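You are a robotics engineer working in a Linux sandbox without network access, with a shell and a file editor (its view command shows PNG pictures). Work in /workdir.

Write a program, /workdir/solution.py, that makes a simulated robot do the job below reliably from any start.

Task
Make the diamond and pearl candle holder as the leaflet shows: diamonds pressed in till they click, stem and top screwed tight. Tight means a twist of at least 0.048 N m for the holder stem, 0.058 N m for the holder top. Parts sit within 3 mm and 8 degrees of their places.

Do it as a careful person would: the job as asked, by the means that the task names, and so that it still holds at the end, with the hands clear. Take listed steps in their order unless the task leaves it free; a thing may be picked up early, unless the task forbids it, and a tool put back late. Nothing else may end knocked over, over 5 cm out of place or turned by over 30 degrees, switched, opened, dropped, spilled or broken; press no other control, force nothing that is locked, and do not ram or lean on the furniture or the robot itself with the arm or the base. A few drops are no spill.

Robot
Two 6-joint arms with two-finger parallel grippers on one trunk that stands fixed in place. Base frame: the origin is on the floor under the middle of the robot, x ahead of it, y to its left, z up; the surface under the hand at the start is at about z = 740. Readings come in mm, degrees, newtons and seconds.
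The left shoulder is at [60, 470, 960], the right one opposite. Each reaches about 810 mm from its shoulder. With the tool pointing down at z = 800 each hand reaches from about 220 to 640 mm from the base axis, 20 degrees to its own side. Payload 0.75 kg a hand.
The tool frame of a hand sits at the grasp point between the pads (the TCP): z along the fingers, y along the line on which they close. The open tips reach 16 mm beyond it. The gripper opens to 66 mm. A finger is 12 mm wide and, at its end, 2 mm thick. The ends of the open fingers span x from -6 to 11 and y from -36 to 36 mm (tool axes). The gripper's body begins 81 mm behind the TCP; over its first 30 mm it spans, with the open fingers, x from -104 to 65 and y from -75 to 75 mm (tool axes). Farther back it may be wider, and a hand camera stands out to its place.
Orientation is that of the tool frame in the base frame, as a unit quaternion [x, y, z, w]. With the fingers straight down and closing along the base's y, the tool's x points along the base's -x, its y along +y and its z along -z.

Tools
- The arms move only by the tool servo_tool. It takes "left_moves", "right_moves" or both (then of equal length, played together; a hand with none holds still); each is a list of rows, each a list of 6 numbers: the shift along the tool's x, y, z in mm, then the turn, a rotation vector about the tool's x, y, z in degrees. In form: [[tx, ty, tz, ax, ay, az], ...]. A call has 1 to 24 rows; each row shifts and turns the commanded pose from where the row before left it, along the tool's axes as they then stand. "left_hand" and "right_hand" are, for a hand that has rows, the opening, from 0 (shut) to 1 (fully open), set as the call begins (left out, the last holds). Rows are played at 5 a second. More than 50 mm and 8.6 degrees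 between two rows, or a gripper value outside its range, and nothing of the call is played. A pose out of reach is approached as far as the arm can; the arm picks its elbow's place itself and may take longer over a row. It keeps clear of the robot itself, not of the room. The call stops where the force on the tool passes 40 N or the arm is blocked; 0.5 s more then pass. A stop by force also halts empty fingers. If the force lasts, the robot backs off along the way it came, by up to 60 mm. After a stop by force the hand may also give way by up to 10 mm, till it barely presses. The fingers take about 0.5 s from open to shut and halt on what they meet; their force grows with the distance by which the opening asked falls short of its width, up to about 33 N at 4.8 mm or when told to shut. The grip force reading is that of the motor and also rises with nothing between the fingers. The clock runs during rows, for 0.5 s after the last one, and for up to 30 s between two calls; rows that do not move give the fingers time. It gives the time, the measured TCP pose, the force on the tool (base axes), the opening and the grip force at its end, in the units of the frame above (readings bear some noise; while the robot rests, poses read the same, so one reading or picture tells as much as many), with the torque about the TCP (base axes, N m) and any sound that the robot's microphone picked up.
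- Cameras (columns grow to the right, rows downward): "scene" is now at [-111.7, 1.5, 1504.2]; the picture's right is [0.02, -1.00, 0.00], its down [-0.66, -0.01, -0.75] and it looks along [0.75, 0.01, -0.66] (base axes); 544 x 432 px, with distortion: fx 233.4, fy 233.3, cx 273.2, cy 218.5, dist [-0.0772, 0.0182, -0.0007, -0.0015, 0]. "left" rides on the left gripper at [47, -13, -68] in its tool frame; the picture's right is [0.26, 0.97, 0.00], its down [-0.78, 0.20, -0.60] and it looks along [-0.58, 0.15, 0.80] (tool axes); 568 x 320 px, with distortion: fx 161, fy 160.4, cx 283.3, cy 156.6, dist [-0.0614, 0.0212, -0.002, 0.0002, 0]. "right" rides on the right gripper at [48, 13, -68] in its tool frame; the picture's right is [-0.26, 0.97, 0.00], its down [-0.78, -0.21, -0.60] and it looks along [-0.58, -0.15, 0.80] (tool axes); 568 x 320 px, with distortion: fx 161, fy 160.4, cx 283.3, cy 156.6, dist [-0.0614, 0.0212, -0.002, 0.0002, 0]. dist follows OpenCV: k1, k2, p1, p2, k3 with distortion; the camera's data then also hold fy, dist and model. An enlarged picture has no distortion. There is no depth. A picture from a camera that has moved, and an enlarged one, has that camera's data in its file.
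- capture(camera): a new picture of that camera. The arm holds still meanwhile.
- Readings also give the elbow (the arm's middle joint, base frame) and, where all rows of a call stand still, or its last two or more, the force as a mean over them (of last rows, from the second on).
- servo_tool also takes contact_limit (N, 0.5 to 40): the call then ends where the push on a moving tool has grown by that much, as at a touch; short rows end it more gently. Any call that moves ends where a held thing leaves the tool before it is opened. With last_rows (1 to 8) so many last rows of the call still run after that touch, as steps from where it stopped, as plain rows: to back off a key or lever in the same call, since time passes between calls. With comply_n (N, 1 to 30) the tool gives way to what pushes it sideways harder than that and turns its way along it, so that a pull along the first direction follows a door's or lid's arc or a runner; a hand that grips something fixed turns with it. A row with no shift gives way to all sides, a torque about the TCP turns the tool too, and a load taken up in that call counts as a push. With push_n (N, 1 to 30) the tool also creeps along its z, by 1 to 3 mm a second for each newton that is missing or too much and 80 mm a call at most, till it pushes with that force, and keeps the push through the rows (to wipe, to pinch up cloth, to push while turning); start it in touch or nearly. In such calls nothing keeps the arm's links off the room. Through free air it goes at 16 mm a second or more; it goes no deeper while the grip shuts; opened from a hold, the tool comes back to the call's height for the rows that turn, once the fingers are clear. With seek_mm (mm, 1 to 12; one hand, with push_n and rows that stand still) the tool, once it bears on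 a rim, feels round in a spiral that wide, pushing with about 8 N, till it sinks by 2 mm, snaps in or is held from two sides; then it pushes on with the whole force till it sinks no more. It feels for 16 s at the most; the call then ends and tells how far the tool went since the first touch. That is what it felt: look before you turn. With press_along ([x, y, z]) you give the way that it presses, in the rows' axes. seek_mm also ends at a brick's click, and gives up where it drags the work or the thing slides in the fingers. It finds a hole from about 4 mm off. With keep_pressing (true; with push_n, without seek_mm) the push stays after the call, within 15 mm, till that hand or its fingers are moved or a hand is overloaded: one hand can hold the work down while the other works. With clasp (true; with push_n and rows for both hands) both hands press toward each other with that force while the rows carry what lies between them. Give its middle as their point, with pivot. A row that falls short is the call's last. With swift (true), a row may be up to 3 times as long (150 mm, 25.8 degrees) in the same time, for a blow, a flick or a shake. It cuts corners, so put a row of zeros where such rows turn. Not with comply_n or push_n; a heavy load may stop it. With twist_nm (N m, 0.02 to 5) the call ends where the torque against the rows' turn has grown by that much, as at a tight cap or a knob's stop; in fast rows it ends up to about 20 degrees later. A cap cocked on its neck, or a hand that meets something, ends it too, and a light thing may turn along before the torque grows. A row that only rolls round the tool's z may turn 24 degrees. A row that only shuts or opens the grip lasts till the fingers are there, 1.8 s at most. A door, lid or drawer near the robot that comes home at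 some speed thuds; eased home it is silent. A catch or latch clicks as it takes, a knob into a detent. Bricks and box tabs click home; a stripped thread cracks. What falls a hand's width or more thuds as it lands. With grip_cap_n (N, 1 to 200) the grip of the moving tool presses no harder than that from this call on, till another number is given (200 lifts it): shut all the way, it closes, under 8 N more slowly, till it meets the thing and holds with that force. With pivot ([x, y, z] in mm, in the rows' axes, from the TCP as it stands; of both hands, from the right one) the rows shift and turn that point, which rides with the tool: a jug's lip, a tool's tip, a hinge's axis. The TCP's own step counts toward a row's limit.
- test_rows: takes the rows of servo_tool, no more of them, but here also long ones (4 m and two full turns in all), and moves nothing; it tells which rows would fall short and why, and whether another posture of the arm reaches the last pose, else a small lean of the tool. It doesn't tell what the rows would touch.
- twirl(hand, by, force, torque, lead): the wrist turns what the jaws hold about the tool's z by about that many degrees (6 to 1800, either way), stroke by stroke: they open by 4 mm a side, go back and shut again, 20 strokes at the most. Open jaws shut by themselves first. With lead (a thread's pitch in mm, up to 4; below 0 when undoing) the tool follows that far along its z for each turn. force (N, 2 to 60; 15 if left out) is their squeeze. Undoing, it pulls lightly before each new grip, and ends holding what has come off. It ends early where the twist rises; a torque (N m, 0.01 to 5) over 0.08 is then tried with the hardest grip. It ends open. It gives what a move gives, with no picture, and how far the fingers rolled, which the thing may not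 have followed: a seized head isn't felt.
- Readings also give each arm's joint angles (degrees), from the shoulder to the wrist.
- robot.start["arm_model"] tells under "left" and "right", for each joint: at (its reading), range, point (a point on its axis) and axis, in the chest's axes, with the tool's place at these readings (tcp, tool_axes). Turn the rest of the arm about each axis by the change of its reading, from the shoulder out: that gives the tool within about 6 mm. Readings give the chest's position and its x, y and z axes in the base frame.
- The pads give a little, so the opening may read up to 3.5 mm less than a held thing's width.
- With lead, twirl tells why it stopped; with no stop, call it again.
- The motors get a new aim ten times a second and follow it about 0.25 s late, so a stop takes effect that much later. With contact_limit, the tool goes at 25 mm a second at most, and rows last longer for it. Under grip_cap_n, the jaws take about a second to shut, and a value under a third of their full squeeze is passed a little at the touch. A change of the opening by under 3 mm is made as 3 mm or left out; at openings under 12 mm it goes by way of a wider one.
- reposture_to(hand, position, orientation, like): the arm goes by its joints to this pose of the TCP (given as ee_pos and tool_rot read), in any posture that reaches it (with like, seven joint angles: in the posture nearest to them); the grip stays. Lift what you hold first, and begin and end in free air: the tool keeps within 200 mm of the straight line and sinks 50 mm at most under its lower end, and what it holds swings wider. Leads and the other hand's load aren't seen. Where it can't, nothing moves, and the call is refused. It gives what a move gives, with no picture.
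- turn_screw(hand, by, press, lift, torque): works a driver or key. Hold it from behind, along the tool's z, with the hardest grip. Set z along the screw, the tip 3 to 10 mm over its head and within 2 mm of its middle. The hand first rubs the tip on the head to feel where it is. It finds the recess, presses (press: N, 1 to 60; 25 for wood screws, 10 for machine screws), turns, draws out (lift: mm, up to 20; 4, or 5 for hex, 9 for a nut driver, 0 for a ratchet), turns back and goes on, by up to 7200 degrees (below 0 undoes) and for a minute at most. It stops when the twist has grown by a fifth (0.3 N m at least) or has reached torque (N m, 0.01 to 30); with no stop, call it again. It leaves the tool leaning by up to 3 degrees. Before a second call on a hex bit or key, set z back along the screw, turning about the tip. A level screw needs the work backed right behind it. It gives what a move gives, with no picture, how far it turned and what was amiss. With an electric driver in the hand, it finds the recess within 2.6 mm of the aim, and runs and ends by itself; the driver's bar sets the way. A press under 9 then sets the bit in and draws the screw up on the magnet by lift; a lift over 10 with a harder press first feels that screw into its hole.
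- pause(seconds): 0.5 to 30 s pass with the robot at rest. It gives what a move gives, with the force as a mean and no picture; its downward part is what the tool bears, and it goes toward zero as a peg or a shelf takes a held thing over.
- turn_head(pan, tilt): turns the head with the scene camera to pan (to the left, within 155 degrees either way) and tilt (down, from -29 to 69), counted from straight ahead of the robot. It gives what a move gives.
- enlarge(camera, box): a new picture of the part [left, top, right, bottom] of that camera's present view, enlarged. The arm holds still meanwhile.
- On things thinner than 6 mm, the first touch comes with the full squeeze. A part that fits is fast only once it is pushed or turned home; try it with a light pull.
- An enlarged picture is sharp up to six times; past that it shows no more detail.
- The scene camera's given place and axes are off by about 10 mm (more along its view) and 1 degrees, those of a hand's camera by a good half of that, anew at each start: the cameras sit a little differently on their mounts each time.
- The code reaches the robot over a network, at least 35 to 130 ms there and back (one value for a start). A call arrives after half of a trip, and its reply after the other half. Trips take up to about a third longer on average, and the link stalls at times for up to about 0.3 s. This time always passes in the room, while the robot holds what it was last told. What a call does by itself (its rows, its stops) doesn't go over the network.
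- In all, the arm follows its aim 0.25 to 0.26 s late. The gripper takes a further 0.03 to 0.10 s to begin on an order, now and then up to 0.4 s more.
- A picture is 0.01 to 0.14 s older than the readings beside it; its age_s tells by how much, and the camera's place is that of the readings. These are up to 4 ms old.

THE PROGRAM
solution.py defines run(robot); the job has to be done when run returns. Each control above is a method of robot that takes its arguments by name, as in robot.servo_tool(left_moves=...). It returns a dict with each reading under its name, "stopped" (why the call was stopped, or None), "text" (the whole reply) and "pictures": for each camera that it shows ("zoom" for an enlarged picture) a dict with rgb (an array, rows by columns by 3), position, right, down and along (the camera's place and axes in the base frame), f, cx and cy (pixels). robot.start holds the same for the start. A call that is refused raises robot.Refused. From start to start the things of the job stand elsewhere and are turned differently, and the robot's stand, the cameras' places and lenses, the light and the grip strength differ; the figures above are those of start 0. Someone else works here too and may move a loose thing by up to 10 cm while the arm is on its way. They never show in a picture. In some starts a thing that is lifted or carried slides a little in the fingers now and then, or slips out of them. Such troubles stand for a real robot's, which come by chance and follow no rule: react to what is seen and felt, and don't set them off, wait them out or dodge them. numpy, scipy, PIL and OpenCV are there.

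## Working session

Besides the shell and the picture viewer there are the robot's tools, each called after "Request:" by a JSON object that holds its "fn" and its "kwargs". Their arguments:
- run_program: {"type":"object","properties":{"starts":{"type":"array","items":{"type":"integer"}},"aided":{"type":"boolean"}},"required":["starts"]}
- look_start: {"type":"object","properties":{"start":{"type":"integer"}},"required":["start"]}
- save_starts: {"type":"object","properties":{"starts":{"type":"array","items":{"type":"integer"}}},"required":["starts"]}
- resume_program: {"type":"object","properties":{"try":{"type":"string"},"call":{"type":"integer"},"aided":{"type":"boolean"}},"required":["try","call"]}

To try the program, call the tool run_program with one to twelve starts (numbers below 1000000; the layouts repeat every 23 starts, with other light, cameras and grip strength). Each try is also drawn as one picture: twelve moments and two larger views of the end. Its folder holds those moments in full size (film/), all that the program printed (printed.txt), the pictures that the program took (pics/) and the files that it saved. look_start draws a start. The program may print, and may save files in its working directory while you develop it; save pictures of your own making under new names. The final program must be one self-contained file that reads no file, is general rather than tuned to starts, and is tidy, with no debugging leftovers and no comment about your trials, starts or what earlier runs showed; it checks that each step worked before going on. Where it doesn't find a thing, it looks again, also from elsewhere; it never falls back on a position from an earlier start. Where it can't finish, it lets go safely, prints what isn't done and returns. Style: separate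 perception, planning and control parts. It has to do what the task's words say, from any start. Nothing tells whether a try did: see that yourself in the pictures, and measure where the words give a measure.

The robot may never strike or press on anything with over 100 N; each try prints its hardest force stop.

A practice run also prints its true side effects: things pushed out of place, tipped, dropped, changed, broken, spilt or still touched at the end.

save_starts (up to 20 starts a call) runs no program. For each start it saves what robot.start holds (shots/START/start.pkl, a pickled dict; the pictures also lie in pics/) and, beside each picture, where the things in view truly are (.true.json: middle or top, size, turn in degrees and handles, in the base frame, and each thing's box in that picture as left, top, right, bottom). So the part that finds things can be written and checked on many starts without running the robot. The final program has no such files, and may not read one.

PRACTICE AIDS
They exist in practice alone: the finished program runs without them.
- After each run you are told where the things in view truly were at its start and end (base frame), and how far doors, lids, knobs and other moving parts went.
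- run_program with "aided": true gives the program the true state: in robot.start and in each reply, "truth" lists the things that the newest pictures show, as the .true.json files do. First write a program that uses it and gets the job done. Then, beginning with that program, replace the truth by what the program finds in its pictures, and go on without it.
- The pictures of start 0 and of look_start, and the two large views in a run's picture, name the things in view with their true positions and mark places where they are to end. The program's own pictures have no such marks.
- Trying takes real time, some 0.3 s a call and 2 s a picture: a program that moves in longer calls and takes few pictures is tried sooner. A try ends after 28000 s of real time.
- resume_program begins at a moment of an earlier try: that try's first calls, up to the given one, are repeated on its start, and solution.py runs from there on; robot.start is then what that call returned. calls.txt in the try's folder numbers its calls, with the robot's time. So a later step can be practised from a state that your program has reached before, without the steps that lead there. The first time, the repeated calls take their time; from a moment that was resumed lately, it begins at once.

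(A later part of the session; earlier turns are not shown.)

```bash
cd /workdir; cat src/00_head* src/10_geometry* src/15_hand* src/20_vision*
```

```text
"""Assembles the diamond and pearl candle holder."""

import math
from dataclasses import dataclass, field, replace
from functools import cached_property, lru_cache
from itertools import islice

import cv2
import numpy as np
from scipy.spatial.transform import Rotation

TABLE = 740.0
CHEST = 960.0
SIDES = ("left", "right")


# ======================================================================================
# Geometry
# ======================================================================================

X, Y, Z = np.eye(3)
DOWNWARD = np.diag([-1.0, 1.0, -1.0])  # the tool pointing down, its camera on the robot's side


def unit(v):
    v = np.asarray(v, float)
    return v / np.maximum(np.linalg.norm(v, axis=-1, keepdims=True), 1e-12)


def rotation(vector):
    """Rotation matrix of a rotation vector in degrees."""
    return cv2.Rodrigues(np.radians(np.asarray(vector, float)))[0]


def rotation_vector(matrix):
    """Rotation vector in degrees of a rotation matrix."""
    return Rotation.from_matrix(matrix).as_rotvec(degrees=True)


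def angle_between(a, b):
    return math.degrees(math.acos(np.clip(unit(a) @ unit(b), -1, 1)))


def wrap(angle, period=360.0):
    return (angle + period / 2) % period - period / 2


def heading(azimuth, tilt=90.0):
    """Unit vector that leans from the vertical by `tilt` toward `azimuth`."""
    a, t = math.radians(azimuth), math.radians(tilt)
    return np.array([math.cos(a) * math.sin(t), math.sin(a) * math.sin(t), math.cos(t)])


def azimuth_of(v):
    return math.degrees(math.atan2(v[1], v[0]))


def pose(orientation=None, position=(0, 0, 0)):
    T = np.eye(4)
    if orientation is not None:
        T[:3, :3] = orientation
    T[:3, 3] = position
    return T


def inverse(T):
    return pose(T[:3, :3].T, -T[:3, :3].T @ T[:3, 3])


def transform(T, points):
    return np.asarray(points, float) @ T[:3, :3].T + T[:3, 3]


def shifted(T, shift):
    return pose(T[:3, :3], T[:3, 3] + shift)


def turn_onto(a, b):
    """The shortest rotation that takes direction a to direction b."""
    axis = np.cross(a, b)
    if np.linalg.norm(axis) < 1e-9:
        axis = np.cross(a, X if abs(a[0]) < 0.9 else Y)
    return rotation(unit(axis) * angle_between(a, b))


def axis_pose(position, axis=Z):
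    """Pose of a body of revolution."""
    return pose(turn_onto(Z, axis), position)


def flat_pose(x, y, yaw):
    """Pose of a thing whose origin lies on the table."""
    return pose(rotation([0, 0, yaw]), (x, y, TABLE))


def flattened(T):
    return flat_pose(*T[:2, 3], azimuth_of(T[:3, 0]))


def blend(A, B, share):
    turn = rotation_vector(A[:3, :3].T @ B[:3, :3])
    return pose(A[:3, :3] @ rotation(turn * share), A[:3, 3] + (B[:3, 3] - A[:3, 3]) * share)


def circle(radius, height=0.0, count=32, centre=(0.0, 0.0)):
    a = np.arange(count) * 2 * np.pi / count
    return np.c_[centre[0] + radius * np.cos(a), centre[1] + radius * np.sin(a), np.full(count, height)]


def lathe(profile, count=32, centre=(0.0, 0.0)):
    """Corner points of a convex body of revolution given as (radius, height) pairs."""
    return np.vstack([circle(r, h, count, centre) for r, h in profile])


def box(xs, ys, zs):
    return np.array([[x, y, z] for x in xs for y in ys for z in zs], float)


@dataclass
class Solid:
    """A box, or with `round` a cylinder about its z axis, given by half its sizes and a padding."""

    T: np.ndarray
    half: tuple
    round: bool = False
    padding: float = 0.0
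    bore: float = -math.inf

    def distance(self, points):
        local = np.abs((points - self.T[:3, 3]) @ self.T[:3, :3])
        if self.round:
            radius = np.hypot(local[:, 0], local[:, 1])
            excess = np.stack([np.maximum(radius - self.half[0], self.bore - radius), local[:, 2] - self.half[2]])
        else:
            excess = (local - self.half).T
        return np.sqrt((np.maximum(excess, 0) ** 2).sum(0)) + np.minimum(excess.max(0), 0) - self.padding

    def moved(self, T, padding=0.0):
        return replace(self, T=T @ self.T, padding=self.padding + padding)

    def spheres(self):
        """Spheres (x, y, z, radius) along the surface of a cylinder."""
        radius, _, height = self.half
        levels = np.linspace(-height, height, 2 + int(height / 8))
        points = transform(self.T, lathe([(radius, z) for z in levels], 8 if radius < 12 else 20))
        return np.c_[points, np.full(len(points), self.padding)]


def rod(radius, low, high, rounding=0.0, bore=-math.inf, centre=(0.0, 0.0)):
    """An upright cylinder with rounded edges."""
    half = (radius - rounding, radius - rounding, (high - low) / 2 - rounding)
    return Solid(pose(position=(*centre, (low + high) / 2)), half, True, rounding, bore)


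def read_pose(reply, side):
    return pose(Rotation.from_quat(reply[side + "_tool_rot"]).as_matrix(), reply[side + "_ee_pos"])


class Kinematics:
    """A six-joint arm with a spherical wrist; joint angles in degrees."""

    JOINTS = [0, 1, 3, 4, 5, 6]

    def __init__(self, model, chest):
        point = np.array(model["point"])[self.JOINTS] + chest
        axis = np.array(model["axis"])[self.JOINTS]
        at = np.array(model["at"])[self.JOINTS]
        self.limits = np.array(model["range"])[self.JOINTS]
        self.shoulder = point[1]
        upper, fore = point[2] - point[1], point[4] - point[2]
        hand = np.array(model["tcp"]) + chest - point[4]
        self.upper, self.fore, self.hand = (float(np.linalg.norm(v)) for v in (upper, fore, hand))
        self.bend = at[2] - angle_between(upper, fore)
        self.signs = np.sign([axis[0] @ Z, 1, 1, axis[3] @ fore, 1, axis[5] @ hand])

    def chain(self, q):
        """Elbow, wrist and tool pose."""
        a = q * self.signs
        waist = rotation([0, 0, a[0]])
        elbow = self.shoulder + self.upper * heading(a[0], a[1] + self.bend)
        wrist = elbow + self.fore * heading(a[0], a[1] + a[2])
        R = waist @ rotation([0, a[1] + a[2], 0]) @ rotation([0, 0, a[3]])
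        R = R @ rotation([0, a[4], 0]) @ rotation([0, 0, a[5]])
        return elbow, wrist, pose(R, wrist + self.hand * R[:, 2])

    def forward(self, q):
        return self.chain(q)[2]

    def stretch(self, T):
        """Distance from the shoulder to the wrist."""
        return float(np.linalg.norm(T[:3, 3] - self.hand * T[:3, 2] - self.shoulder))

    def solve(self, T, near=None):
        """Joint angles for a tool pose, or None. Of the two wrist postures the one closer to `near`."""
        w = T[:3, 3] - self.hand * T[:3, 2] - self.shoulder
        d = float(np.linalg.norm(w))
        if not 150 < d < self.upper + self.fore - 0.5:
            return None
        at_shoulder = math.degrees(math.acos((d * d + self.upper**2 - self.fore**2) / (2 * d * self.upper)))
        at_wrist = math.degrees(math.acos((d * d + self.fore**2 - self.upper**2) / (2 * d * self.fore)))
        waist, slope = azimuth_of(w), math.degrees(math.acos(w[2] / d))
        lift, fore = slope - at_shoulder - self.bend, slope + at_wrist
        M = (rotation([0, 0, waist]) @ rotation([0, fore, 0])).T @ T[:3, :3]
        pitch = math.degrees(math.acos(np.clip(M[2, 2], -1, 1)))
        roll, spin = azimuth_of(M[:2, 2]), azimuth_of((-M[2, 0], M[2, 1]))
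        options = [
            np.array([waist, lift, fore - lift, wrap(roll + flip), sign * pitch, wrap(spin + flip)]) * self.signs
            for sign, flip in ((1, 0), (-1, 180))
        ]
        return min(options, key=lambda q: abs(q[3] - (0 if near is None else near[3])))

    def margin(self, q):
        """Degrees left to the nearest joint limit."""
        return float(np.minimum(q - self.limits[:, 0], self.limits[:, 1] - q).min())

    def torques(self, q, force, point):
        """Torques in N m with which the joints exert a force at a point that rides with the tool."""
        local = transform(inverse(self.forward(q)), point)
        moved = np.array([transform(self.forward(q + 0.01 * e), local) for e in np.eye(6)])
        return np.degrees((moved - point) @ force / 0.01) / 1000

    def loads(self, q):
        """Rough gravity torques on the joints, N m."""
        elbow, wrist, T = self.chain(q)
        out = heading(q[0] * self.signs[0])
        hand = 0.55 * wrist + 0.45 * T[:3, 3]
        masses = [(0.8, (self.shoulder + elbow) / 2), (0.9, (elbow + wrist) / 2), (0.9, hand)]
        moment = np.cross(hand - wrist, -Z) * 0.9
        fore = unit(wrist - elbow)
        pitch_axis = rotation(fore * q[3] * self.signs[3]) @ np.cross(Z, out)
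        return 0.0098 * np.array([
            0,
            sum(m * (c - self.shoulder) @ out for m, c in masses),
            sum(m * (c - elbow) @ out for m, c in masses[1:]),
            moment @ fore * self.signs[3],
            moment @ pitch_axis,
            0,
        ])


# ======================================================================================
# The hand's own shape, in its tool frame
# ======================================================================================

OPENING = 66.0
TIP = 15.7
PAD_MIDDLE = 3.5
FINGERTIPS = np.array([4.2, 0.0, TIP])  # the middle of the shut fingers' end
# Cross sections of a finger: z, its span in x, and its span outward from half the opening.
FINGER = np.array([
    (-81.0, -22.0, 22.0, 6.0, 28.0),
    (-60.0, -28.0, 28.0, 6.0, 30.0),
    (-45.0, -23.0, 24.0, 6.0, 27.0),
    (-22.0, -14.3, 16.3, 3.8, 18.3),
    (TIP, -0.75, 9.2, -0.1, 1.65),
])


def finger_section(z):
    return [np.interp(z, FINGER[:, 0], FINGER[:, k]) for k in (1, 2, 3, 4)]


def finger_distance(points, gap):
    """Approximate signed distance of points from the nearer finger."""
    x, y, z = points[..., 0], np.abs(points[..., 1]) - gap / 2, points[..., 2]
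    low, high, inner, outer = finger_section(z)
    excess = np.stack([0.95 * np.maximum(low - x, x - high), np.maximum(inner - y, 0.94 * (y - outer)),
                       np.maximum(z - TIP, FINGER[0, 0] - z)])
    return np.linalg.norm(np.maximum(excess, 0), axis=0) + np.minimum(excess.max(0), 0)


def finger_ends(gap):
    """The two fingers' wedge-shaped ends as convex solids."""
    end = np.vstack([box(s[1:3], s[3:5] + gap / 2, s[:1]) for s in FINGER[-2:]])
    return [end, end * [1, -1, 1]]


@lru_cache(maxsize=64)
def hand_spheres(side, gap):
    """Spheres (x, y, z, radius) that stand for the hand in collision tests."""
    points = []
    for z in (TIP, 12, 8, 4, 0, -5, -10, -16, -23, -30, -40, -50, -60, -70):
        low, high, inner, outer = finger_section(z)
        points.append(box(np.linspace(low, high, 3 if z > -20 else 4), (gap / 2 + inner, gap / 2 + outer), (z,)))
    finger = np.vstack(points)
    groups = [
        (np.vstack([finger, finger * [1, -1, 1]]), 0.0),
        (box((-12, 12), (-62, -31, 0, 31, 62), (-98,)), 19.0),
        (box((56,), (-15 if side == "left" else 15,), (-82,)), 22.0),
        (box((-80, -50), (0,), (-114,)), 32.0),
        (box((0,), (0,), (-135, -170, -205)), 48.0),
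    ]
    return np.vstack([np.c_[p, np.full(len(p), r)] for p, r in groups])


# ======================================================================================
# Perception: pictures and the fitting of shapes to their edges
# ======================================================================================


class View:
    """One picture with its lens and the pose `T` of its camera (x right, y down, z ahead)."""

    def __init__(self, picture, camera, tool=None, joints=None, gap=None):
        self.camera, self.tool, self.joints, self.gap = camera, tool, joints, gap
        self.rgb = np.asarray(picture["rgb"])
        self.height, self.width = self.rgb.shape[:2]
        self.focal = np.array([picture["f"], picture.get("fy", picture["f"])], float)
        self.centre = np.array([picture["cx"], picture["cy"]], float)
        self.distortion = np.array(picture.get("dist", np.zeros(5)), float)
        axes = np.array([picture["right"], picture["down"], picture["along"]], float).T
        self.stated = pose(Rotation.from_matrix(axes).as_matrix(), picture["position"])
        self.T = self.stated
        self.turn = np.eye(4)  # of the picture's axes from the camera's, where it has been redrawn
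        self.hand = None

    @cached_property
    def gray(self):
        return cv2.cvtColor(self.rgb, cv2.COLOR_RGB2GRAY).astype(np.float32)

    @cached_property
    def gradient(self):
        """The slope of the brightness, or where that is steeper of the pink and purple hue."""
        slopes = []
        for layer in (self.gray, self.rgb @ np.float32([0.3, -0.6, 0.3])):
            smooth = cv2.GaussianBlur(layer, (0, 0), 0.9)
            slopes.append(np.dstack([cv2.Sobel(smooth, cv2.CV_32F, *d, scale=1 / 8) for d in ((1, 0), (0, 1))]))
        light, hue = ((slope**2).sum(2, keepdims=True) for slope in slopes)
        return np.where(hue > np.maximum(light, 2.0), slopes[1], slopes[0])

    @cached_property
    def grain(self):
        """Size of the gradients that noise alone makes."""
        return max(float(np.percentile(np.linalg.norm(self.gradient, axis=2), 35)), 0.25)

    @cached_property
    def sharpness(self):
        """By how many grains an edge is steeper than its surroundings; small for shadows."""
        broad = cv2.GaussianBlur(self.gradient, (0, 0), 2.5)
        return (np.linalg.norm(self.gradient, axis=2) - 1.15 * np.linalg.norm(broad, axis=2)) / self.grain

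    @property
    def eye(self):
        return self.T[:3, 3]

    def project(self, points, T=None):
        T = self.T if T is None else T
        v = (np.asarray(points, float) - T[:3, 3]) @ T[:3, :3]
        depth = np.maximum(v[..., 2], 1.0)
        x, y = np.clip(v[..., 0] / depth, -3, 3), np.clip(v[..., 1] / depth, -3, 3)
        k1, k2, p1, p2, _ = self.distortion
        r = x * x + y * y
        k = 1 + k1 * r + k2 * r * r
        u = x * k + 2 * p1 * x * y + p2 * (r + 2 * x * x)
        w = y * k + p1 * (r + 2 * y * y) + 2 * p2 * x * y
        return np.stack([u, w], -1) * self.focal + self.centre

    def ray(self, pixel):
        """Direction in the base frame of a pixel of an enlarged picture."""
        flat = (np.asarray(pixel, float) - self.centre) / self.focal
        return unit(np.concatenate([flat, np.ones_like(flat[..., :1])], -1) @ self.T[:3, :3].T)

    def on_plane(self, pixel, height):
        ray = self.ray(pixel)
        return self.eye + ray * ((height - self.eye[2]) / ray[..., 2])[..., None]

    def scale(self, point):
        """Pixels per millimetre at a point."""
        return self.focal[0] / max((point - self.eye) @ self.T[:3, 2], 1.0)

    def contains(self, pixels, border=3):
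        u, v = pixels[..., 0], pixels[..., 1]
        return (u >= border) & (v >= border) & (u < self.width - border) & (v < self.height - border)

    def covered(self, points, margin=1.0, behind=True):
        """Which points the camera's own hand hides; with `behind`, also those that have it as backdrop."""
        if self.hand is None:
            return np.zeros(len(points), bool)
        eye, ends = transform(inverse(self.hand), self.eye), transform(inverse(self.hand), points)
        length = np.linalg.norm(ends - eye, axis=1)
        reach = np.full(len(ends), 125.0) if behind else np.minimum(length - 2 * margin - 1, 125.0)
        along = 25 + (reach[:, None] - 25) * np.linspace(0, 1, 40)
        samples = eye + unit(ends - eye)[:, None] * along[..., None]
        return finger_distance(samples, self.gap).min(1) < margin


def sample(image, pixels):
    """Image values at an array of fractional pixel positions."""
    flat = pixels.reshape(-1, pixels.shape[-2], 2).astype(np.float32)
    parts = [cv2.remap(image, flat[i:i + 30000], None, cv2.INTER_LINEAR) for i in range(0, len(flat), 30000)]
    return np.concatenate(parts).reshape(pixels.shape[:-1] + image.shape[2:])


def blobs(mask, least):
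    """The pixels (column, row) of each connected part of a mask that has at least so many, largest first."""
    count, labels, stats, _ = cv2.connectedComponentsWithStats(mask.astype(np.uint8))
    found = []
    for k in sorted(range(1, count), key=lambda k: -stats[k, 4]):
        left, top, width, height, area = stats[k]
        if area >= least:
            found.append(np.argwhere(labels[top:top + height, left:left + width] == k)[:, ::-1] + [left, top])
    return found


def disc(radius):
    size = 2 * int(round(radius)) + 1
    return cv2.getStructuringElement(cv2.MORPH_ELLIPSE, (size, size))


def opened(mask, radius):
    return cv2.morphologyEx(mask.astype(np.uint8), cv2.MORPH_OPEN, disc(radius)) > 0


def closed(mask, radius):
    return cv2.morphologyEx(mask.astype(np.uint8), cv2.MORPH_CLOSE, disc(radius)) > 0


def hull(view, points):
    return cv2.convexHull(np.rint(view.project(points)).astype(np.int32))


def silhouette(view, points):
    return cv2.fillConvexPoly(np.zeros((view.height, view.width), np.uint8), hull(view, points), 1) > 0


@dataclass
class Rim:
    """A circular edge about a body's z axis, seen from above (`face` 1), below (-1) or both (0)."""

    radius: float
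    height: float
    face: int = 0
    centre: tuple = (0.0, 0.0)
    contrast: int = 0


@dataclass
class Shape:
    """What a thing looks like: the outline of some convex solids and some rims inside it."""

    solids: list
    rims: list = field(default_factory=list)
    contrast: int = 0  # 1 where the outside is known to be the brighter side, -1 the darker
    spacing: float = 1.2
    quiet: float = 0.0  # how far around its outline no other edges are expected

    def contour(self, view, T):
        """The edges that a view shows of it in the pose T."""
        eye = transform(inverse(T), view.eye)
        ahead = unit(-eye)
        plane = turn_onto(Z, ahead)[:, :2]

        def flatten(points):
            d = points - eye
            return 1000 * (d @ plane) / np.maximum(d @ ahead, 1.0)[:, None]

        hulls = []
        for corners in self.solids:
            flat = flatten(corners)
            order = cv2.convexHull(flat.astype(np.float32), returnPoints=False)[:, 0]
            hulls.append((corners[order], flat[order]))
        depths = [np.linalg.norm(corners.mean(0) - eye) for corners in self.solids]
        points, tangents, contrast = [], [], []
        for i, (corners, _) in enumerate(hulls):
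            sides = np.roll(corners, -1, 0) - corners
            ends = np.cumsum(np.linalg.norm(sides, axis=1))
            at = np.arange(self.spacing / 2, ends[-1], self.spacing)
            k = np.searchsorted(ends, at)
            P = corners[k] + sides[k] - unit(sides[k]) * (ends[k] - at)[:, None]
            keep = np.ones(len(P), bool)
            for j, (_, flat) in enumerate(hulls):
                if depths[j] < depths[i]:
                    keep &= ~inside_convex(flat, flatten(P))
            points.append(P[keep])
            tangents.append(unit(sides[k])[keep])
            contrast.append(np.full(keep.sum(), self.contrast))
        outer = sum(map(len, points))
        for rim in self.rims:
            above = 1 if eye[2] > rim.height else -1
            if rim.face * above >= 0:
                P = circle(rim.radius, rim.height, int(2 * np.pi * rim.radius / self.spacing), rim.centre)
                points.append(P)
                tangents.append(-above * unit(np.cross(Z, P - [*rim.centre, rim.height])))
                contrast.append(np.full(len(P), rim.contrast))
        points, tangents, contrast = np.vstack(points), np.vstack(tangents), np.concatenate(contrast)
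        pixels = view.project(transform(T, points))
        along = unit(view.project(transform(T, points + 0.1 * tangents)) - pixels)
        return Contour(points, pixels, np.c_[along[:, 1], -along[:, 0]], contrast, np.arange(len(points)) < outer)


def inside_convex(polygon, points):
    sides = np.roll(polygon, -1, 0) - polygon
    d = points[:, None] - polygon
    return (sides[:, 0] * d[..., 1] - sides[:, 1] * d[..., 0] > 0).all(1)


@dataclass
class Contour:
    points: np.ndarray  # in the body's frame
    pixels: np.ndarray
    normals: np.ndarray  # outward, in the picture
    contrast: np.ndarray
    outer: np.ndarray  # which points belong to the outline

    def __len__(self):
        return len(self.points)

    def where(self, keep):
        return Contour(*(values[keep] for values in vars(self).values()))


def visible_contour(view, shape, T, hidden=None):
    contour = shape.contour(view, T)
    points = transform(T, contour.points)
    keep = view.contains(contour.pixels) & ~(hidden or View.covered)(view, points)
    return contour.where(keep)


def edge_strength(view, pixels, normals, contrast):
    """How clearly the picture changes across the given normals, in units of its grain."""
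    g = sample(view.gradient, pixels)
    across = g[..., 0] * normals[..., 0] + g[..., 1] * normals[..., 1]
    along = g[..., 0] * normals[..., 1] - g[..., 1] * normals[..., 0]
    across = np.where(contrast == 0, np.abs(across), across * contrast)
    return np.maximum(across - 1.2 * np.abs(along), 0) / view.grain


def saturate(strength, half=4.0):
    return strength**2 / (strength**2 + half**2)


def nearest_edges(view, contour, reach, quiet):
    """For each contour point the distance in pixels to the likeliest edge, and a weight for it.

    An edge counts as part of the outline only as far as no other follows within `quiet` pixels outside it.
    """
    step = max(0.5, reach / 24)
    offsets = np.arange(-reach - step, reach + 1.5 * step + quiet, step)
    pixels = contour.pixels[:, None] + offsets[:, None] * contour.normals[:, None]
    s = edge_strength(view, pixels, contour.normals[:, None], contour.contrast[:, None])
    s *= view.contains(pixels, 2)
    low, mid, high = s[:, :-2], s[:, 1:-1], s[:, 2:]
    peaks, offsets = mid * ((mid >= low) & (mid > high)), offsets[1:-1]
    beyond = np.zeros_like(peaks)
    for ahead in range(int(max(3.0, quiet / 4) / step), int(quiet / step)):
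        beyond[:, :-ahead] = np.maximum(beyond[:, :-ahead], peaks[:, ahead:])
    outermost = 1 - 0.8 * saturate(np.maximum(beyond - 2, 0)) * contour.outer[:, None]
    merit = np.log1p(peaks / 2) * outermost * np.exp(-0.7 * (offsets / reach) ** 2) * (offsets <= reach + step / 2)
    k, i = merit.argmax(1), np.arange(len(s))
    a, b, c = low[i, k], mid[i, k], high[i, k]
    distance = offsets[k] + step * np.clip(0.5 * (a - c) / np.minimum(a - 2 * b + c, -1e-6), -1, 1)
    return distance, saturate(b) * outermost[i, k] * (merit[i, k] > 0)


def nudged(T, step):
    """A pose turned about its origin (degrees, base axes) and shifted."""
    return pose(rotation(step[:3]) @ T[:3, :3], T[:3, 3] + step[3:])


def difference(T, origin):
    """The step that `nudged` needs to take `origin` to `T`."""
    return np.r_[rotation_vector(T[:3, :3] @ origin[:3, :3].T), T[:3, 3] - origin[:3, 3]]


@dataclass
class Fit:
    T: np.ndarray
    support: float  # share of the visible contour that lies on an edge
    information: np.ndarray
    count: int

    @property
    def merit(self):
        """Grows with each edge point that is explained and falls with each that is missing."""
        return (self.support - 0.3) * self.count


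LOOSE = (5, 5, 5, 20, 20, 20)


def fit_shape(views, shape, T, doubt, reaches=(3, 2, 1.2, 0.8), hidden=None, prior=None):
    """Moves a shape onto the edges in some views.

    `doubt` tells how far it may stray from `prior` (or `T`): a covariance, or the spreads of three angles
    and three distances, in base axes. `reaches` are the search distances, in mm, of the successive rounds.
    """
    prior = T if prior is None else prior
    doubt = np.asarray(doubt, float)
    stiffness = np.linalg.inv(doubt if doubt.ndim == 2 else np.diag(doubt**2))
    for reach in reaches:
        found = [edge_equations(view, shape, T, reach, hidden) for view in views]
        if not any(found):
            return Fit(T, 0.0, np.zeros((6, 6)), 0)
        J, gap, clarity, tolerance, precision = map(np.concatenate, zip(*filter(None, found)))
        offset, step = difference(T, prior), np.zeros(6)
        for widen in (3, 2, 1.4, 1, 1):
            w = clarity * precision / (1 + ((gap - J @ step) / (widen * tolerance)) ** 2) ** 2
            information = (J.T * w) @ J
            step = np.linalg.solve(information + stiffness, (J.T * w) @ gap - stiffness @ offset)
        T = nudged(T, step)
    return Fit(T, float(np.mean(clarity * (np.abs(gap - J @ step) < 1.5 * tolerance))), information, len(gap))


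def edge_equations(view, shape, T, reach, hidden):
    """For each contour point: how it moves with the pose, how far its edge lies, and what that is worth."""
    contour = visible_contour(view, shape, T, hidden)
    if len(contour) < 6:
        return None
    points = transform(T, contour.points)
    scale = view.scale(points.mean(0))
    gap, clarity = nearest_edges(view, contour, max(reach * scale, 2.0), shape.quiet * scale)
    slope = np.stack([((view.project(points + 0.05 * e) - contour.pixels) * contour.normals).sum(1) / 0.05
                      for e in (X, Y, Z)], 1)
    J = np.c_[np.radians(np.cross(points - T[:3, 3], slope)), slope]
    tolerance = max(reach * scale / 3, 0.6)
    precision = 1 / max(0.25 * scale, 0.5, tolerance) ** 2
    return J, gap, clarity, np.full(len(gap), tolerance), np.full(len(gap), precision)


def locate(view, shape, T, doubt, finest, hidden=None):
    """Like `fit_shape` for a pose that is only roughly known: tries several starts and keeps the best."""
    values, vectors = np.linalg.eigh(doubt[3:, 3:])
    spread = math.sqrt(values.sum())
    starts = [np.zeros(6)]
    if spread > 3 * finest:
        for k in (1, 2):
            step = doubt[:, 3:] @ vectors[:, k] / math.sqrt(values[k])
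            starts += [step * share for share in (-1.5, -0.7, 0.7, 1.5)]
    reaches = [finest * k for k in (16, 10, 6, 3.5) if finest * k < 4 * spread] + [2 * finest, 1.3 * finest, finest]
    fits = [fit_shape([view], shape, nudged(T, step), 9 * doubt, reaches, hidden, T) for step in starts]
    return max(fits, key=lambda fit: fit.support * min(fit.count, 60))


class EdgeMap:
    """A reduced picture that tells, for each of some directions, how near an edge of that direction runs."""

    DIRECTIONS = 12

    def __init__(self, view, shrink):
        self.view, self.shrink = view, shrink
        dx, dy = (np.clip(10 * view.gradient[..., k] / view.grain, -3e4, 3e4).astype(np.int16) for k in (0, 1))
        rows, columns = np.nonzero((cv2.Canny(dx, dy, 22, 35, L2gradient=True) > 0) & (view.sharpness > 1.5))
        gradient = view.gradient[rows, columns]
        maps = np.zeros((self.DIRECTIONS, int(view.height * shrink) + 2, int(view.width * shrink) + 2), np.float32)
        at = self.direction(gradient), *self.cells(np.c_[rows, columns]).T
        np.maximum.at(maps, at, saturate(view.sharpness[rows, columns], 3.0))
        maps = np.maximum(maps, 0.8 * np.maximum(np.roll(maps, 1, 0), np.roll(maps, -1, 0)))
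        for layer in maps:
            near = cv2.dilate(layer, np.ones((3, 3)))
            layer[:] = np.maximum.reduce([layer, 0.85 * near, 0.45 * cv2.dilate(near, disc(1))])
        self.maps = maps - 0.1 - cv2.blur(maps.mean(0), (7, 7))
        for end in finger_ends(view.gap) if view.hand is not None else ():
            self.erase(cv2.dilate(silhouette(view, transform(view.hand, end)).astype(np.uint8), disc(3)))

    def direction(self, normals):
        return np.rint(np.arctan2(normals[:, 1], normals[:, 0]) / np.pi * self.DIRECTIONS).astype(int) % self.DIRECTIONS

    def cells(self, pixels):
        return np.rint(pixels * self.shrink).astype(int)

    def erase(self, mask):
        """Makes some pixels count neither for nor against a match."""
        rows, columns = self.cells(np.argwhere(mask)).T
        self.maps[:, rows, columns] = 0

    def scores(self, contour, moves):
        """The mean match of a contour after each of some moves, in pixels."""
        moves = self.cells(moves)
        low, size = moves.min(0), np.ptp(moves, axis=0) + 1
        corners = self.cells(contour.pixels) + low
        total = np.zeros(size[::-1], np.float32)
        for (x, y), direction in zip(corners.tolist(), self.direction(contour.normals).tolist()):
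            left, top = max(-x, 0), max(-y, 0)
            patch = self.maps[direction, y + top:max(y + size[1], 0), x + left:max(x + size[0], 0)]
            total[top:top + patch.shape[0], left:left + patch.shape[1]] += patch
        return total[moves[:, 1] - low[1], moves[:, 0] - low[0]] / max(len(contour), 1)


def match_shape(edge_maps, shape, poses, shifts):
    """For each pose the shift, out of many, that suits the edges best: (score, share, pose), best first."""
    found, moves = [], {}
    for T in poses:
        total, count = np.zeros(len(shifts), np.float32), 0
        for edges in edge_maps:
            view, key = edges.view, (edges, *T[:3, 3].round(-1))
            if key not in moves:
                moves[key] = view.project(T[:3, 3] + shifts) - view.project(T[:3, 3])
            contour = shape.contour(view, T)
            total += edges.scores(contour.where(slice(None, None, len(contour) // 120 + 1)), moves[key]) * len(contour)
            count += len(contour)
        found.append((float(total.max()), float(total.max()) / max(count, 1), shifted(T, shifts[total.argmax()])))
    return sorted(found, key=lambda match: -match[0])
```

```bash
cd /workdir; cat src/22_parts* src/25_calibration* 
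```

```text
# ======================================================================================
# The things of the job
# ======================================================================================


@dataclass(eq=False)
class Stand:
    name: str
    half: tuple

    @cached_property
    def shape(self):
        x, y, z = self.half
        return Shape([box((-x, x), (-y, y), (0, 2 * z))], contrast=1, spacing=4.0)

    def solid(self, T):
        return Solid(shifted(T, Z * self.half[2]), self.half)


DIAMOND_STAND = Stand("diamond stand", (84.65, 79.65, 7.5))
PEARL_STAND = Stand("pearl stand", (99.6, 99.6, 6.0))
STANDS = (DIAMOND_STAND, PEARL_STAND)
STAND_HOLES = box((-55, -5, 5, 55), (-52, 0, 52), (15,))  # of the diamond stand, whichever way round it is


@dataclass(eq=False)
class Kind:
    """A kind of part: a body of revolution whose z axis points up in the finished holder."""

    name: str
    shape: Shape
    bulk: list
    rests: tuple  # tilts of its axis in which it stays on a table
    leans: tuple  # other tilts in which it may be found
    width: float  # the opening that the fingers read when they hold it
    grips: tuple  # where to hold it, best first: a height on its axis and a depth along the tool's z
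    slant: float  # how far the hand may lean to mount it
    squeeze: float = 200.0
    hue: str = ""
    two_ended: bool = False
    ball: bool = False

    @cached_property
    def spheres(self):
        return np.vstack([solid.spheres() for solid in self.bulk])

    @cached_property
    def radius(self):
        return float((np.linalg.norm(self.spheres[:, :3], axis=1) + self.spheres[:, 3]).max())

    def height(self, tilt):
        """Of its origin over the plane on which it lies with that tilt."""
        return float((self.spheres[:, 3] - self.spheres[:, :3] @ heading(0, tilt)).max())

    def orientations(self, step):
        """Ways in which it may lie, so close together that its far end moves by about `step` between them."""
        if self is FOOT:
            return [rotation(Z * spin) for spin in np.arange(0, 60, math.degrees(step / RING))]
        return [turn_onto(Z, heading(azimuth, tilt)) for tilt in self.rests + self.leans
                for azimuth in np.linspace(0, 360, 1 + int(2 * np.pi * self.radius * heading(0, tilt)[0] / step), False)]


RING = 31.0
SOCKETS = circle(RING, 0, 6)[:, :2]
DIAMOND_PROFILE = np.array([(5.5, 9.85), (9.7, 7.3), (11, 4.5), (11, -2.85), (7.95, -6.5), (3.75, -11)])
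CROWN = 10.5  # a little over the top of a diamond that has yet to be pressed in
PEARL_PROFILE = [(12 * math.cos(a), 12 * math.sin(a)) for a in np.linspace(-1.03, 1.03, 11)]

FOOT = Kind(
    "holder foot",
    Shape([lathe([(47.2, 0), (50.35, 4), (47.1, 8)], 48)],
          [Rim(r, 17.5, 1, tuple(c)) for c in SOCKETS for r in (8.75, 6.45)] + [Rim(8.8, 17.5, 1), Rim(5.7, 17.5, 1)],
          spacing=1.5),
    [rod(50, 0, 8)] + [rod(8.8, 7, 17.5, centre=c) for c in [(0, 0), *SOCKETS]],
    rests=(0,), leans=(), width=16.6, grips=(), slant=0)
DIAMOND = Kind(
    "diamond",
    Shape([lathe(DIAMOND_PROFILE, 10), lathe([(3.5, -11), (3.5, -16.4), (2.9, -17)], 16)],
          [Rim(2.9, -17, -1), Rim(5.3, 9.85, 1)], spacing=0.7, quiet=2.5),
    [rod(10.6, -9.4, 9.9, 8.5), rod(3.5, -17, -8)],
    rests=(63, 90, 180), leans=(0, 30, 115, 140), width=20.0, grips=((0.8, 8), (0.8, 10), (0.8, 11.5)), slant=34,
    ball=True)
SET_DIAMOND = replace(DIAMOND, shape=Shape([lathe(DIAMOND_PROFILE[:-1] * [0.98, 1], 24)]))  # whatever its spin
STEM = Kind(
    "holder stem",
    Shape([lathe([(9.05, -37), (9.05, -27.1)], 24), lathe([(3.9, -27.1), (3.9, 43.5), (2.9, 44.5)], 16)],
          [Rim(9.05, -27.1, 1), Rim(2.9, 44.5, 1)], spacing=1.0),
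    [rod(3.9, -44.5, 44.5), rod(9, -37, -27)],
    rests=(94,), leans=(0, 80, 105), width=6.7, grips=((24, 8), (24, 12), (10, 12.5)), slant=66)
WHITE_PEARL = Kind(
    "white pearl",
    Shape([lathe(PEARL_PROFILE)], [Rim(5.8, 10.3, 1), Rim(5.8, -10.3, -1)], spacing=0.8),
    [rod(11.7, -10.3, 10.3, 9)],
    rests=(0, 67, 90), leans=(22, 45), width=21.8, grips=((0, 8), (0, 10), (0, 11.5)), slant=32, hue="cream",
    two_ended=True, ball=True)
PINK_PEARL = replace(WHITE_PEARL, name="pink pearl", hue="pink")
TOP = Kind(
    "holder top",
    Shape([lathe([(23, -3.7), (23, 23.5)], 40)],
          [Rim(23, 23.5, 1), Rim(20.6, 23.5, 1), Rim(20.6, -5.5, 1), Rim(26.4, -3.7, 1), Rim(8.2, -10.7, 1),
           Rim(4.25, -10.7, 1)]),
    [rod(8.3, -24, -7), rod(26.4, -7, -3.7), rod(23, -4, 24)],
    rests=(0, 45, 97, 180), leans=(20, 65), width=45.1, grips=((14, 6), (14, 10), (10, 10)), slant=30, squeeze=15)
BAND = Kind(
    "pearl band",
    Shape([lathe([(25.8, -6.5), (28.3, -4.5), (28.3, 4.5), (25.8, 6.5)], 40)],
          [Rim(23.7, 6.5, 1), Rim(23.7, -6.5, 1), Rim(23.7, 6.5, -1), Rim(23.7, -6.5, -1)]),
    [rod(28.3, -6.7, 6.7, bore=23.7)],
    rests=(0,), leans=(10, 20, 30, 90), width=55.9, grips=((0, 9), (0, 10.5), (0, 12)), slant=22, squeeze=12,
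    hue="cream", two_ended=True)
CANDLE = Kind(
    "candle",
    Shape([lathe([(17.2, -19.75), (18, -19), (18, 19), (17.2, 19.75)], 40), lathe([(1.5, 21), (4, 26), (0.6, 35)], 12)],
          [Rim(17.2, 19.75, 1), Rim(17.2, -19.75, -1)], spacing=1.0),
    [rod(18, -19.75, 19.75), rod(4, 19, 35)],
    rests=(0, 90), leans=(20, 70, 110), width=34.8, grips=((16, 12), (8, 10), (0, 10)), slant=22, squeeze=12,
    hue="purple")


@dataclass(eq=False)
class Part:
    kind: Kind
    T: np.ndarray

    @property
    def position(self):
        return self.T[:3, 3]

    @property
    def axis(self):
        return self.T[:3, 2]

    def moved(self, T):
        return Part(self.kind, T @ self.T)

    def solids(self, padding=0.0):
        return [solid.moved(self.T, padding) for solid in self.kind.bulk]

    def spheres(self):
        return np.c_[transform(self.T, self.kind.spheres[:, :3]), self.kind.spheres[:, 3]]

    def lowest(self):
        spheres = self.spheres()
        return float((spheres[:, 2] - spheres[:, 3]).min())

    def outline(self, margin=0.0):
        """Points whose convex hull holds the part."""
        spheres = self.spheres()
        return np.vstack([spheres[:, :3] + way * (spheres[:, 3:] + margin) for way in (X, Y, Z, -X, -Y, -Z)])


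@dataclass(eq=False)
class Seat(Part):
    """A part's place in the foot's frame."""

    mouth: float  # height at which the part's lower end first meets the holder
    proud: float  # how far above its place the part is let go

    @property
    def entry(self):
        """How far above its place the part first meets the holder."""
        return self.mouth + self.kind.height(0) - self.T[2, 3]


DIAMOND_SEATS = [Seat(DIAMOND, pose(position=(*centre, 26.5)), 17.5, 1.3) for centre in SOCKETS]
STEM_SEAT, *PEARL_SEATS, TOP_SEAT, BAND_SEAT, CANDLE_SEAT = (
    Seat(kind, pose(position=Z * height), mouth, proud) for kind, height, mouth, proud in (
        (STEM, 54.2, 17.5, 3.8),
        (WHITE_PEARL, 38.0, 99.0, 1.5),
        (PINK_PEARL, 59.0, 99.0, 1.5),
        (WHITE_PEARL, 80.0, 99.0, 1.5),
        (TOP, 114.0, 99.0, 3.7),
        (BAND, 117.0, 138.0, 1.5),
        (CANDLE, 129.75, 138.0, 1.2),
    ))
SEATS = [*DIAMOND_SEATS, STEM_SEAT, *PEARL_SEATS, TOP_SEAT, BAND_SEAT, CANDLE_SEAT]  # in the leaflet's order


@dataclass
class Thread:
    """How a part is screwed on."""

    grip: np.ndarray  # where its origin lies in the tool's frame
    gap: float  # the opening between strokes
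    squeeze: float
    push: float  # keeps the foot from turning along
    tight: float  # the twist, in N m, with which it is tightened once it has run home
    extra: float  # degrees of a last turn, for good measure


THREADS = {
    STEM: Thread(np.array([PAD_MIDDLE, 0, 21]), 26, 200, 12, 0.06, 20),
    TOP: Thread(np.array([0.0, 0, 21]), 60, 20, 10, 0.09, 6),
}
PITCH = 1.25
SEATED = 0.05  # the twist that shows that a part has run home


@dataclass
class Scene:
    """What is known to be on the table."""

    stands: dict
    walls: list
    foot: Part = None
    displaced: bool = False  # the foot has been found in a new place, and it is not yet known which way round
    mounted: dict = field(default_factory=dict)  # for each seat that is taken, how far its part has yet to go down
    loose: list = field(default_factory=list)
    pegs: list = field(default_factory=list)
    dismissed: list = field(default_factory=list)  # parts that a closer look did not bear out

    def fittings(self):
        """The mounted parts, in the foot's frame."""
        return [Part(seat.kind, shifted(seat.T, Z * max(proud, 0))) for seat, proud in self.mounted.items()]

    def holder(self):
        return [self.foot] + [part.moved(self.foot.T) for part in self.fittings()] if self.foot else []

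    def solids(self, without=(), padding=3.0):
        parts = [part for part in self.loose if part not in without]
        holder = [] if self.foot in without else self.holder()
        return (self.walls + self.pegs + [stand.solid(T) for stand, T in self.stands.items()]
                + [solid for part in parts for solid in part.solids(padding)]
                + [solid for part in holder for solid in part.solids()])

    def level(self, point):
        """Height of the table or stand under a point."""
        tops = [TABLE + 2 * stand.half[2] for stand, T in self.stands.items()
                if np.all(np.abs(transform(inverse(T), point)[:2]) < stand.half[:2])]
        return max(tops, default=TABLE)

    def room(self, points, without=()):
        """How far some points are from the nearest thing."""
        return np.min([solid.distance(points) for solid in self.solids(without)], axis=0)

    def place(self, seat):
        return transform(self.foot.T, seat.position)

    def free_seats(self, kind):
        return [seat for seat in SEATS if seat.kind is kind and seat not in self.mounted]


# ======================================================================================
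# Perception: where the hands and cameras truly are
# ======================================================================================


@dataclass
class Unknown:
    value: np.ndarray
    spread: np.ndarray

    def __post_init__(self):
        self.value, self.spread = np.array(self.value, float), np.array(self.spread, float)
        self.mean = self.value.copy()


@dataclass
class Sighting:
    view: View
    mark: object  # the key of a landmark, or None for the camera's own hand
    seen: np.ndarray  # its pose in the camera's frame
    root: np.ndarray  # square root of the information
    slopes: dict = None


class Calibration:
    """Finds the joints' offsets and the cameras' mounts from sightings of fingers and landmarks."""

    JOINT_SPREAD = (1.5, 0.6, 0.6, 4.0, 2.0, 4.0)
    BEND_SPREAD = (1e-3, 0.02, 0.04, 0.2, 0.2, 1e-3)
    VIEW_NOISE = (0.1,) * 3 + (0.25,) * 3

    def __init__(self, start):
        self.kinematics, self.mounts, self.sightings = {}, {}, []
        self.unknowns = {("mount", "scene"): Unknown(np.zeros(6), (1.2,) * 3 + (12.0,) * 3)}
        for side in SIDES:
            self.kinematics[side] = Kinematics(start["arm_model"][side], np.array([0, 0, CHEST]))
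            self.mounts[side] = inverse(read_pose(start, side)) @ View(start["pictures"][side], side).stated
            self.unknowns["offsets", side] = Unknown(np.zeros(6), self.JOINT_SPREAD)
            self.unknowns["bend", side] = Unknown(np.zeros(6), self.BEND_SPREAD)
            self.unknowns["mount", side] = Unknown(np.zeros(6), (0.7,) * 3 + (6.0,) * 3)
        self.solve()

    def joint_errors(self, side, q):
        """True joint angles less their readings."""
        bend = self.unknowns["bend", side].value
        return self.unknowns["offsets", side].value + bend * self.kinematics[side].loads(q)

    def true_pose(self, side, T, q):
        k = self.kinematics[side]
        return k.forward(q + self.joint_errors(side, q)) @ inverse(k.forward(q)) @ T

    def mount(self, camera):
        """Pose of a hand's camera in the tool frame; for the scene camera, relative to its stated pose."""
        step = self.unknowns["mount", camera].value
        return self.mounts.get(camera, np.eye(4)) @ pose(rotation(step[:3]), step[3:])

    def place(self, view):
        """Gives a view the best known poses of its camera and hand."""
        if view.camera == "scene":
            view.T = view.stated @ self.mount("scene") @ view.turn
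        else:
            tool = pose(view.stated[:3, :3] @ self.mounts[view.camera][:3, :3].T, view.tool)
            view.hand = self.true_pose(view.camera, tool, view.joints)
            view.T = view.hand @ self.mount(view.camera)
        return view

    def add_landmark(self, T, spread=(30.0, 30.0, 10.0)):
        """Registers a thing that stands flat on the table and returns its key."""
        mark = ("landmark", len(self.unknowns))
        self.unknowns[mark] = Unknown((T[0, 3], T[1, 3], azimuth_of(T[:3, 0])), spread)
        self.solve(0)
        return mark

    def landmark(self, mark):
        return flat_pose(*self.unknowns[mark].value)

    def sighting(self, view, mark, T, root=np.eye(6)):
        sighting = Sighting(view, mark, inverse(view.T) @ T, root, {})
        keys = [(kind, view.camera) for kind in (("mount", "offsets", "bend") if mark else ("mount",))] + [mark]
        level = self.residual(sighting)
        for key in filter(self.unknowns.__contains__, keys):
            value, columns = self.unknowns[key].value, []
            for i in range(len(value)):
                value[i] += 0.01
                columns.append((self.residual(sighting) - level) / 0.01)
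                value[i] -= 0.01
            sighting.slopes[key] = np.array(columns).T
        self.place(view)
        return sighting

    def residual(self, sighting):
        view = self.place(sighting.view)
        expected = self.landmark(sighting.mark) if sighting.mark else view.hand
        return sighting.root @ difference(view.T @ sighting.seen, expected)

    def jacobian(self, sighting):
        J = np.zeros((6, len(self.covariance)))
        for key, slope in sighting.slopes.items():
            J[:, self.slots[key]] = slope
        return J

    def view_noise(self, view, T):
        """Covariance that a thing's seen pose owes to the camera's unsteadiness."""
        lever = np.eye(6)
        lever[3:, :3] = np.radians(np.cross(np.eye(3), T[:3, 3] - view.eye)).T
        return lever @ np.diag(np.square(self.VIEW_NOISE)) @ lever.T

    def doubt(self, view, mark):
        """Covariance of where a landmark, or the hand, will appear to be in a view."""
        T = self.landmark(mark) if mark else view.hand
        J = self.jacobian(self.sighting(view, mark, T))
        return J @ self.covariance @ J.T + self.view_noise(view, T)

    def add(self, view, mark, fit):
        noise = self.view_noise(view, fit.T) * (1.0 if mark else 0.25)
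        information = fit.information @ np.linalg.inv(np.eye(6) + noise @ fit.information)
        values, vectors = np.linalg.eigh((information + information.T) / 2)
        root = np.sqrt(np.maximum(values, 0))[:, None] * vectors.T
        self.sightings.append(self.sighting(view, mark, fit.T, root))
        self.solve()

    def solve(self, rounds=3):
        ends = np.cumsum([len(u.value) for u in self.unknowns.values()])
        self.slots = {key: slice(end - len(u.value), end) for (key, u), end in zip(self.unknowns.items(), ends)}
        spread = np.concatenate([u.spread for u in self.unknowns.values()])
        self.covariance = np.diag(spread**2)
        for k in range(max(rounds, 1)):
            normal = np.diag(spread**-2)
            pull = normal @ np.concatenate([u.mean - u.value for u in self.unknowns.values()])
            for sighting in self.sightings:
                J, r = self.jacobian(sighting), self.residual(sighting)
                fresh = k == 0 and rounds > 0 and sighting is self.sightings[-1]
                weight = 1.0 if fresh else 1 / (1 + r @ r / 25)
                normal += weight * J.T @ J
                pull -= weight * J.T @ r
            self.covariance = np.linalg.inv(normal)
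            for key, unknown in self.unknowns.items():
                unknown.value += (self.covariance @ pull)[self.slots[key]]
```

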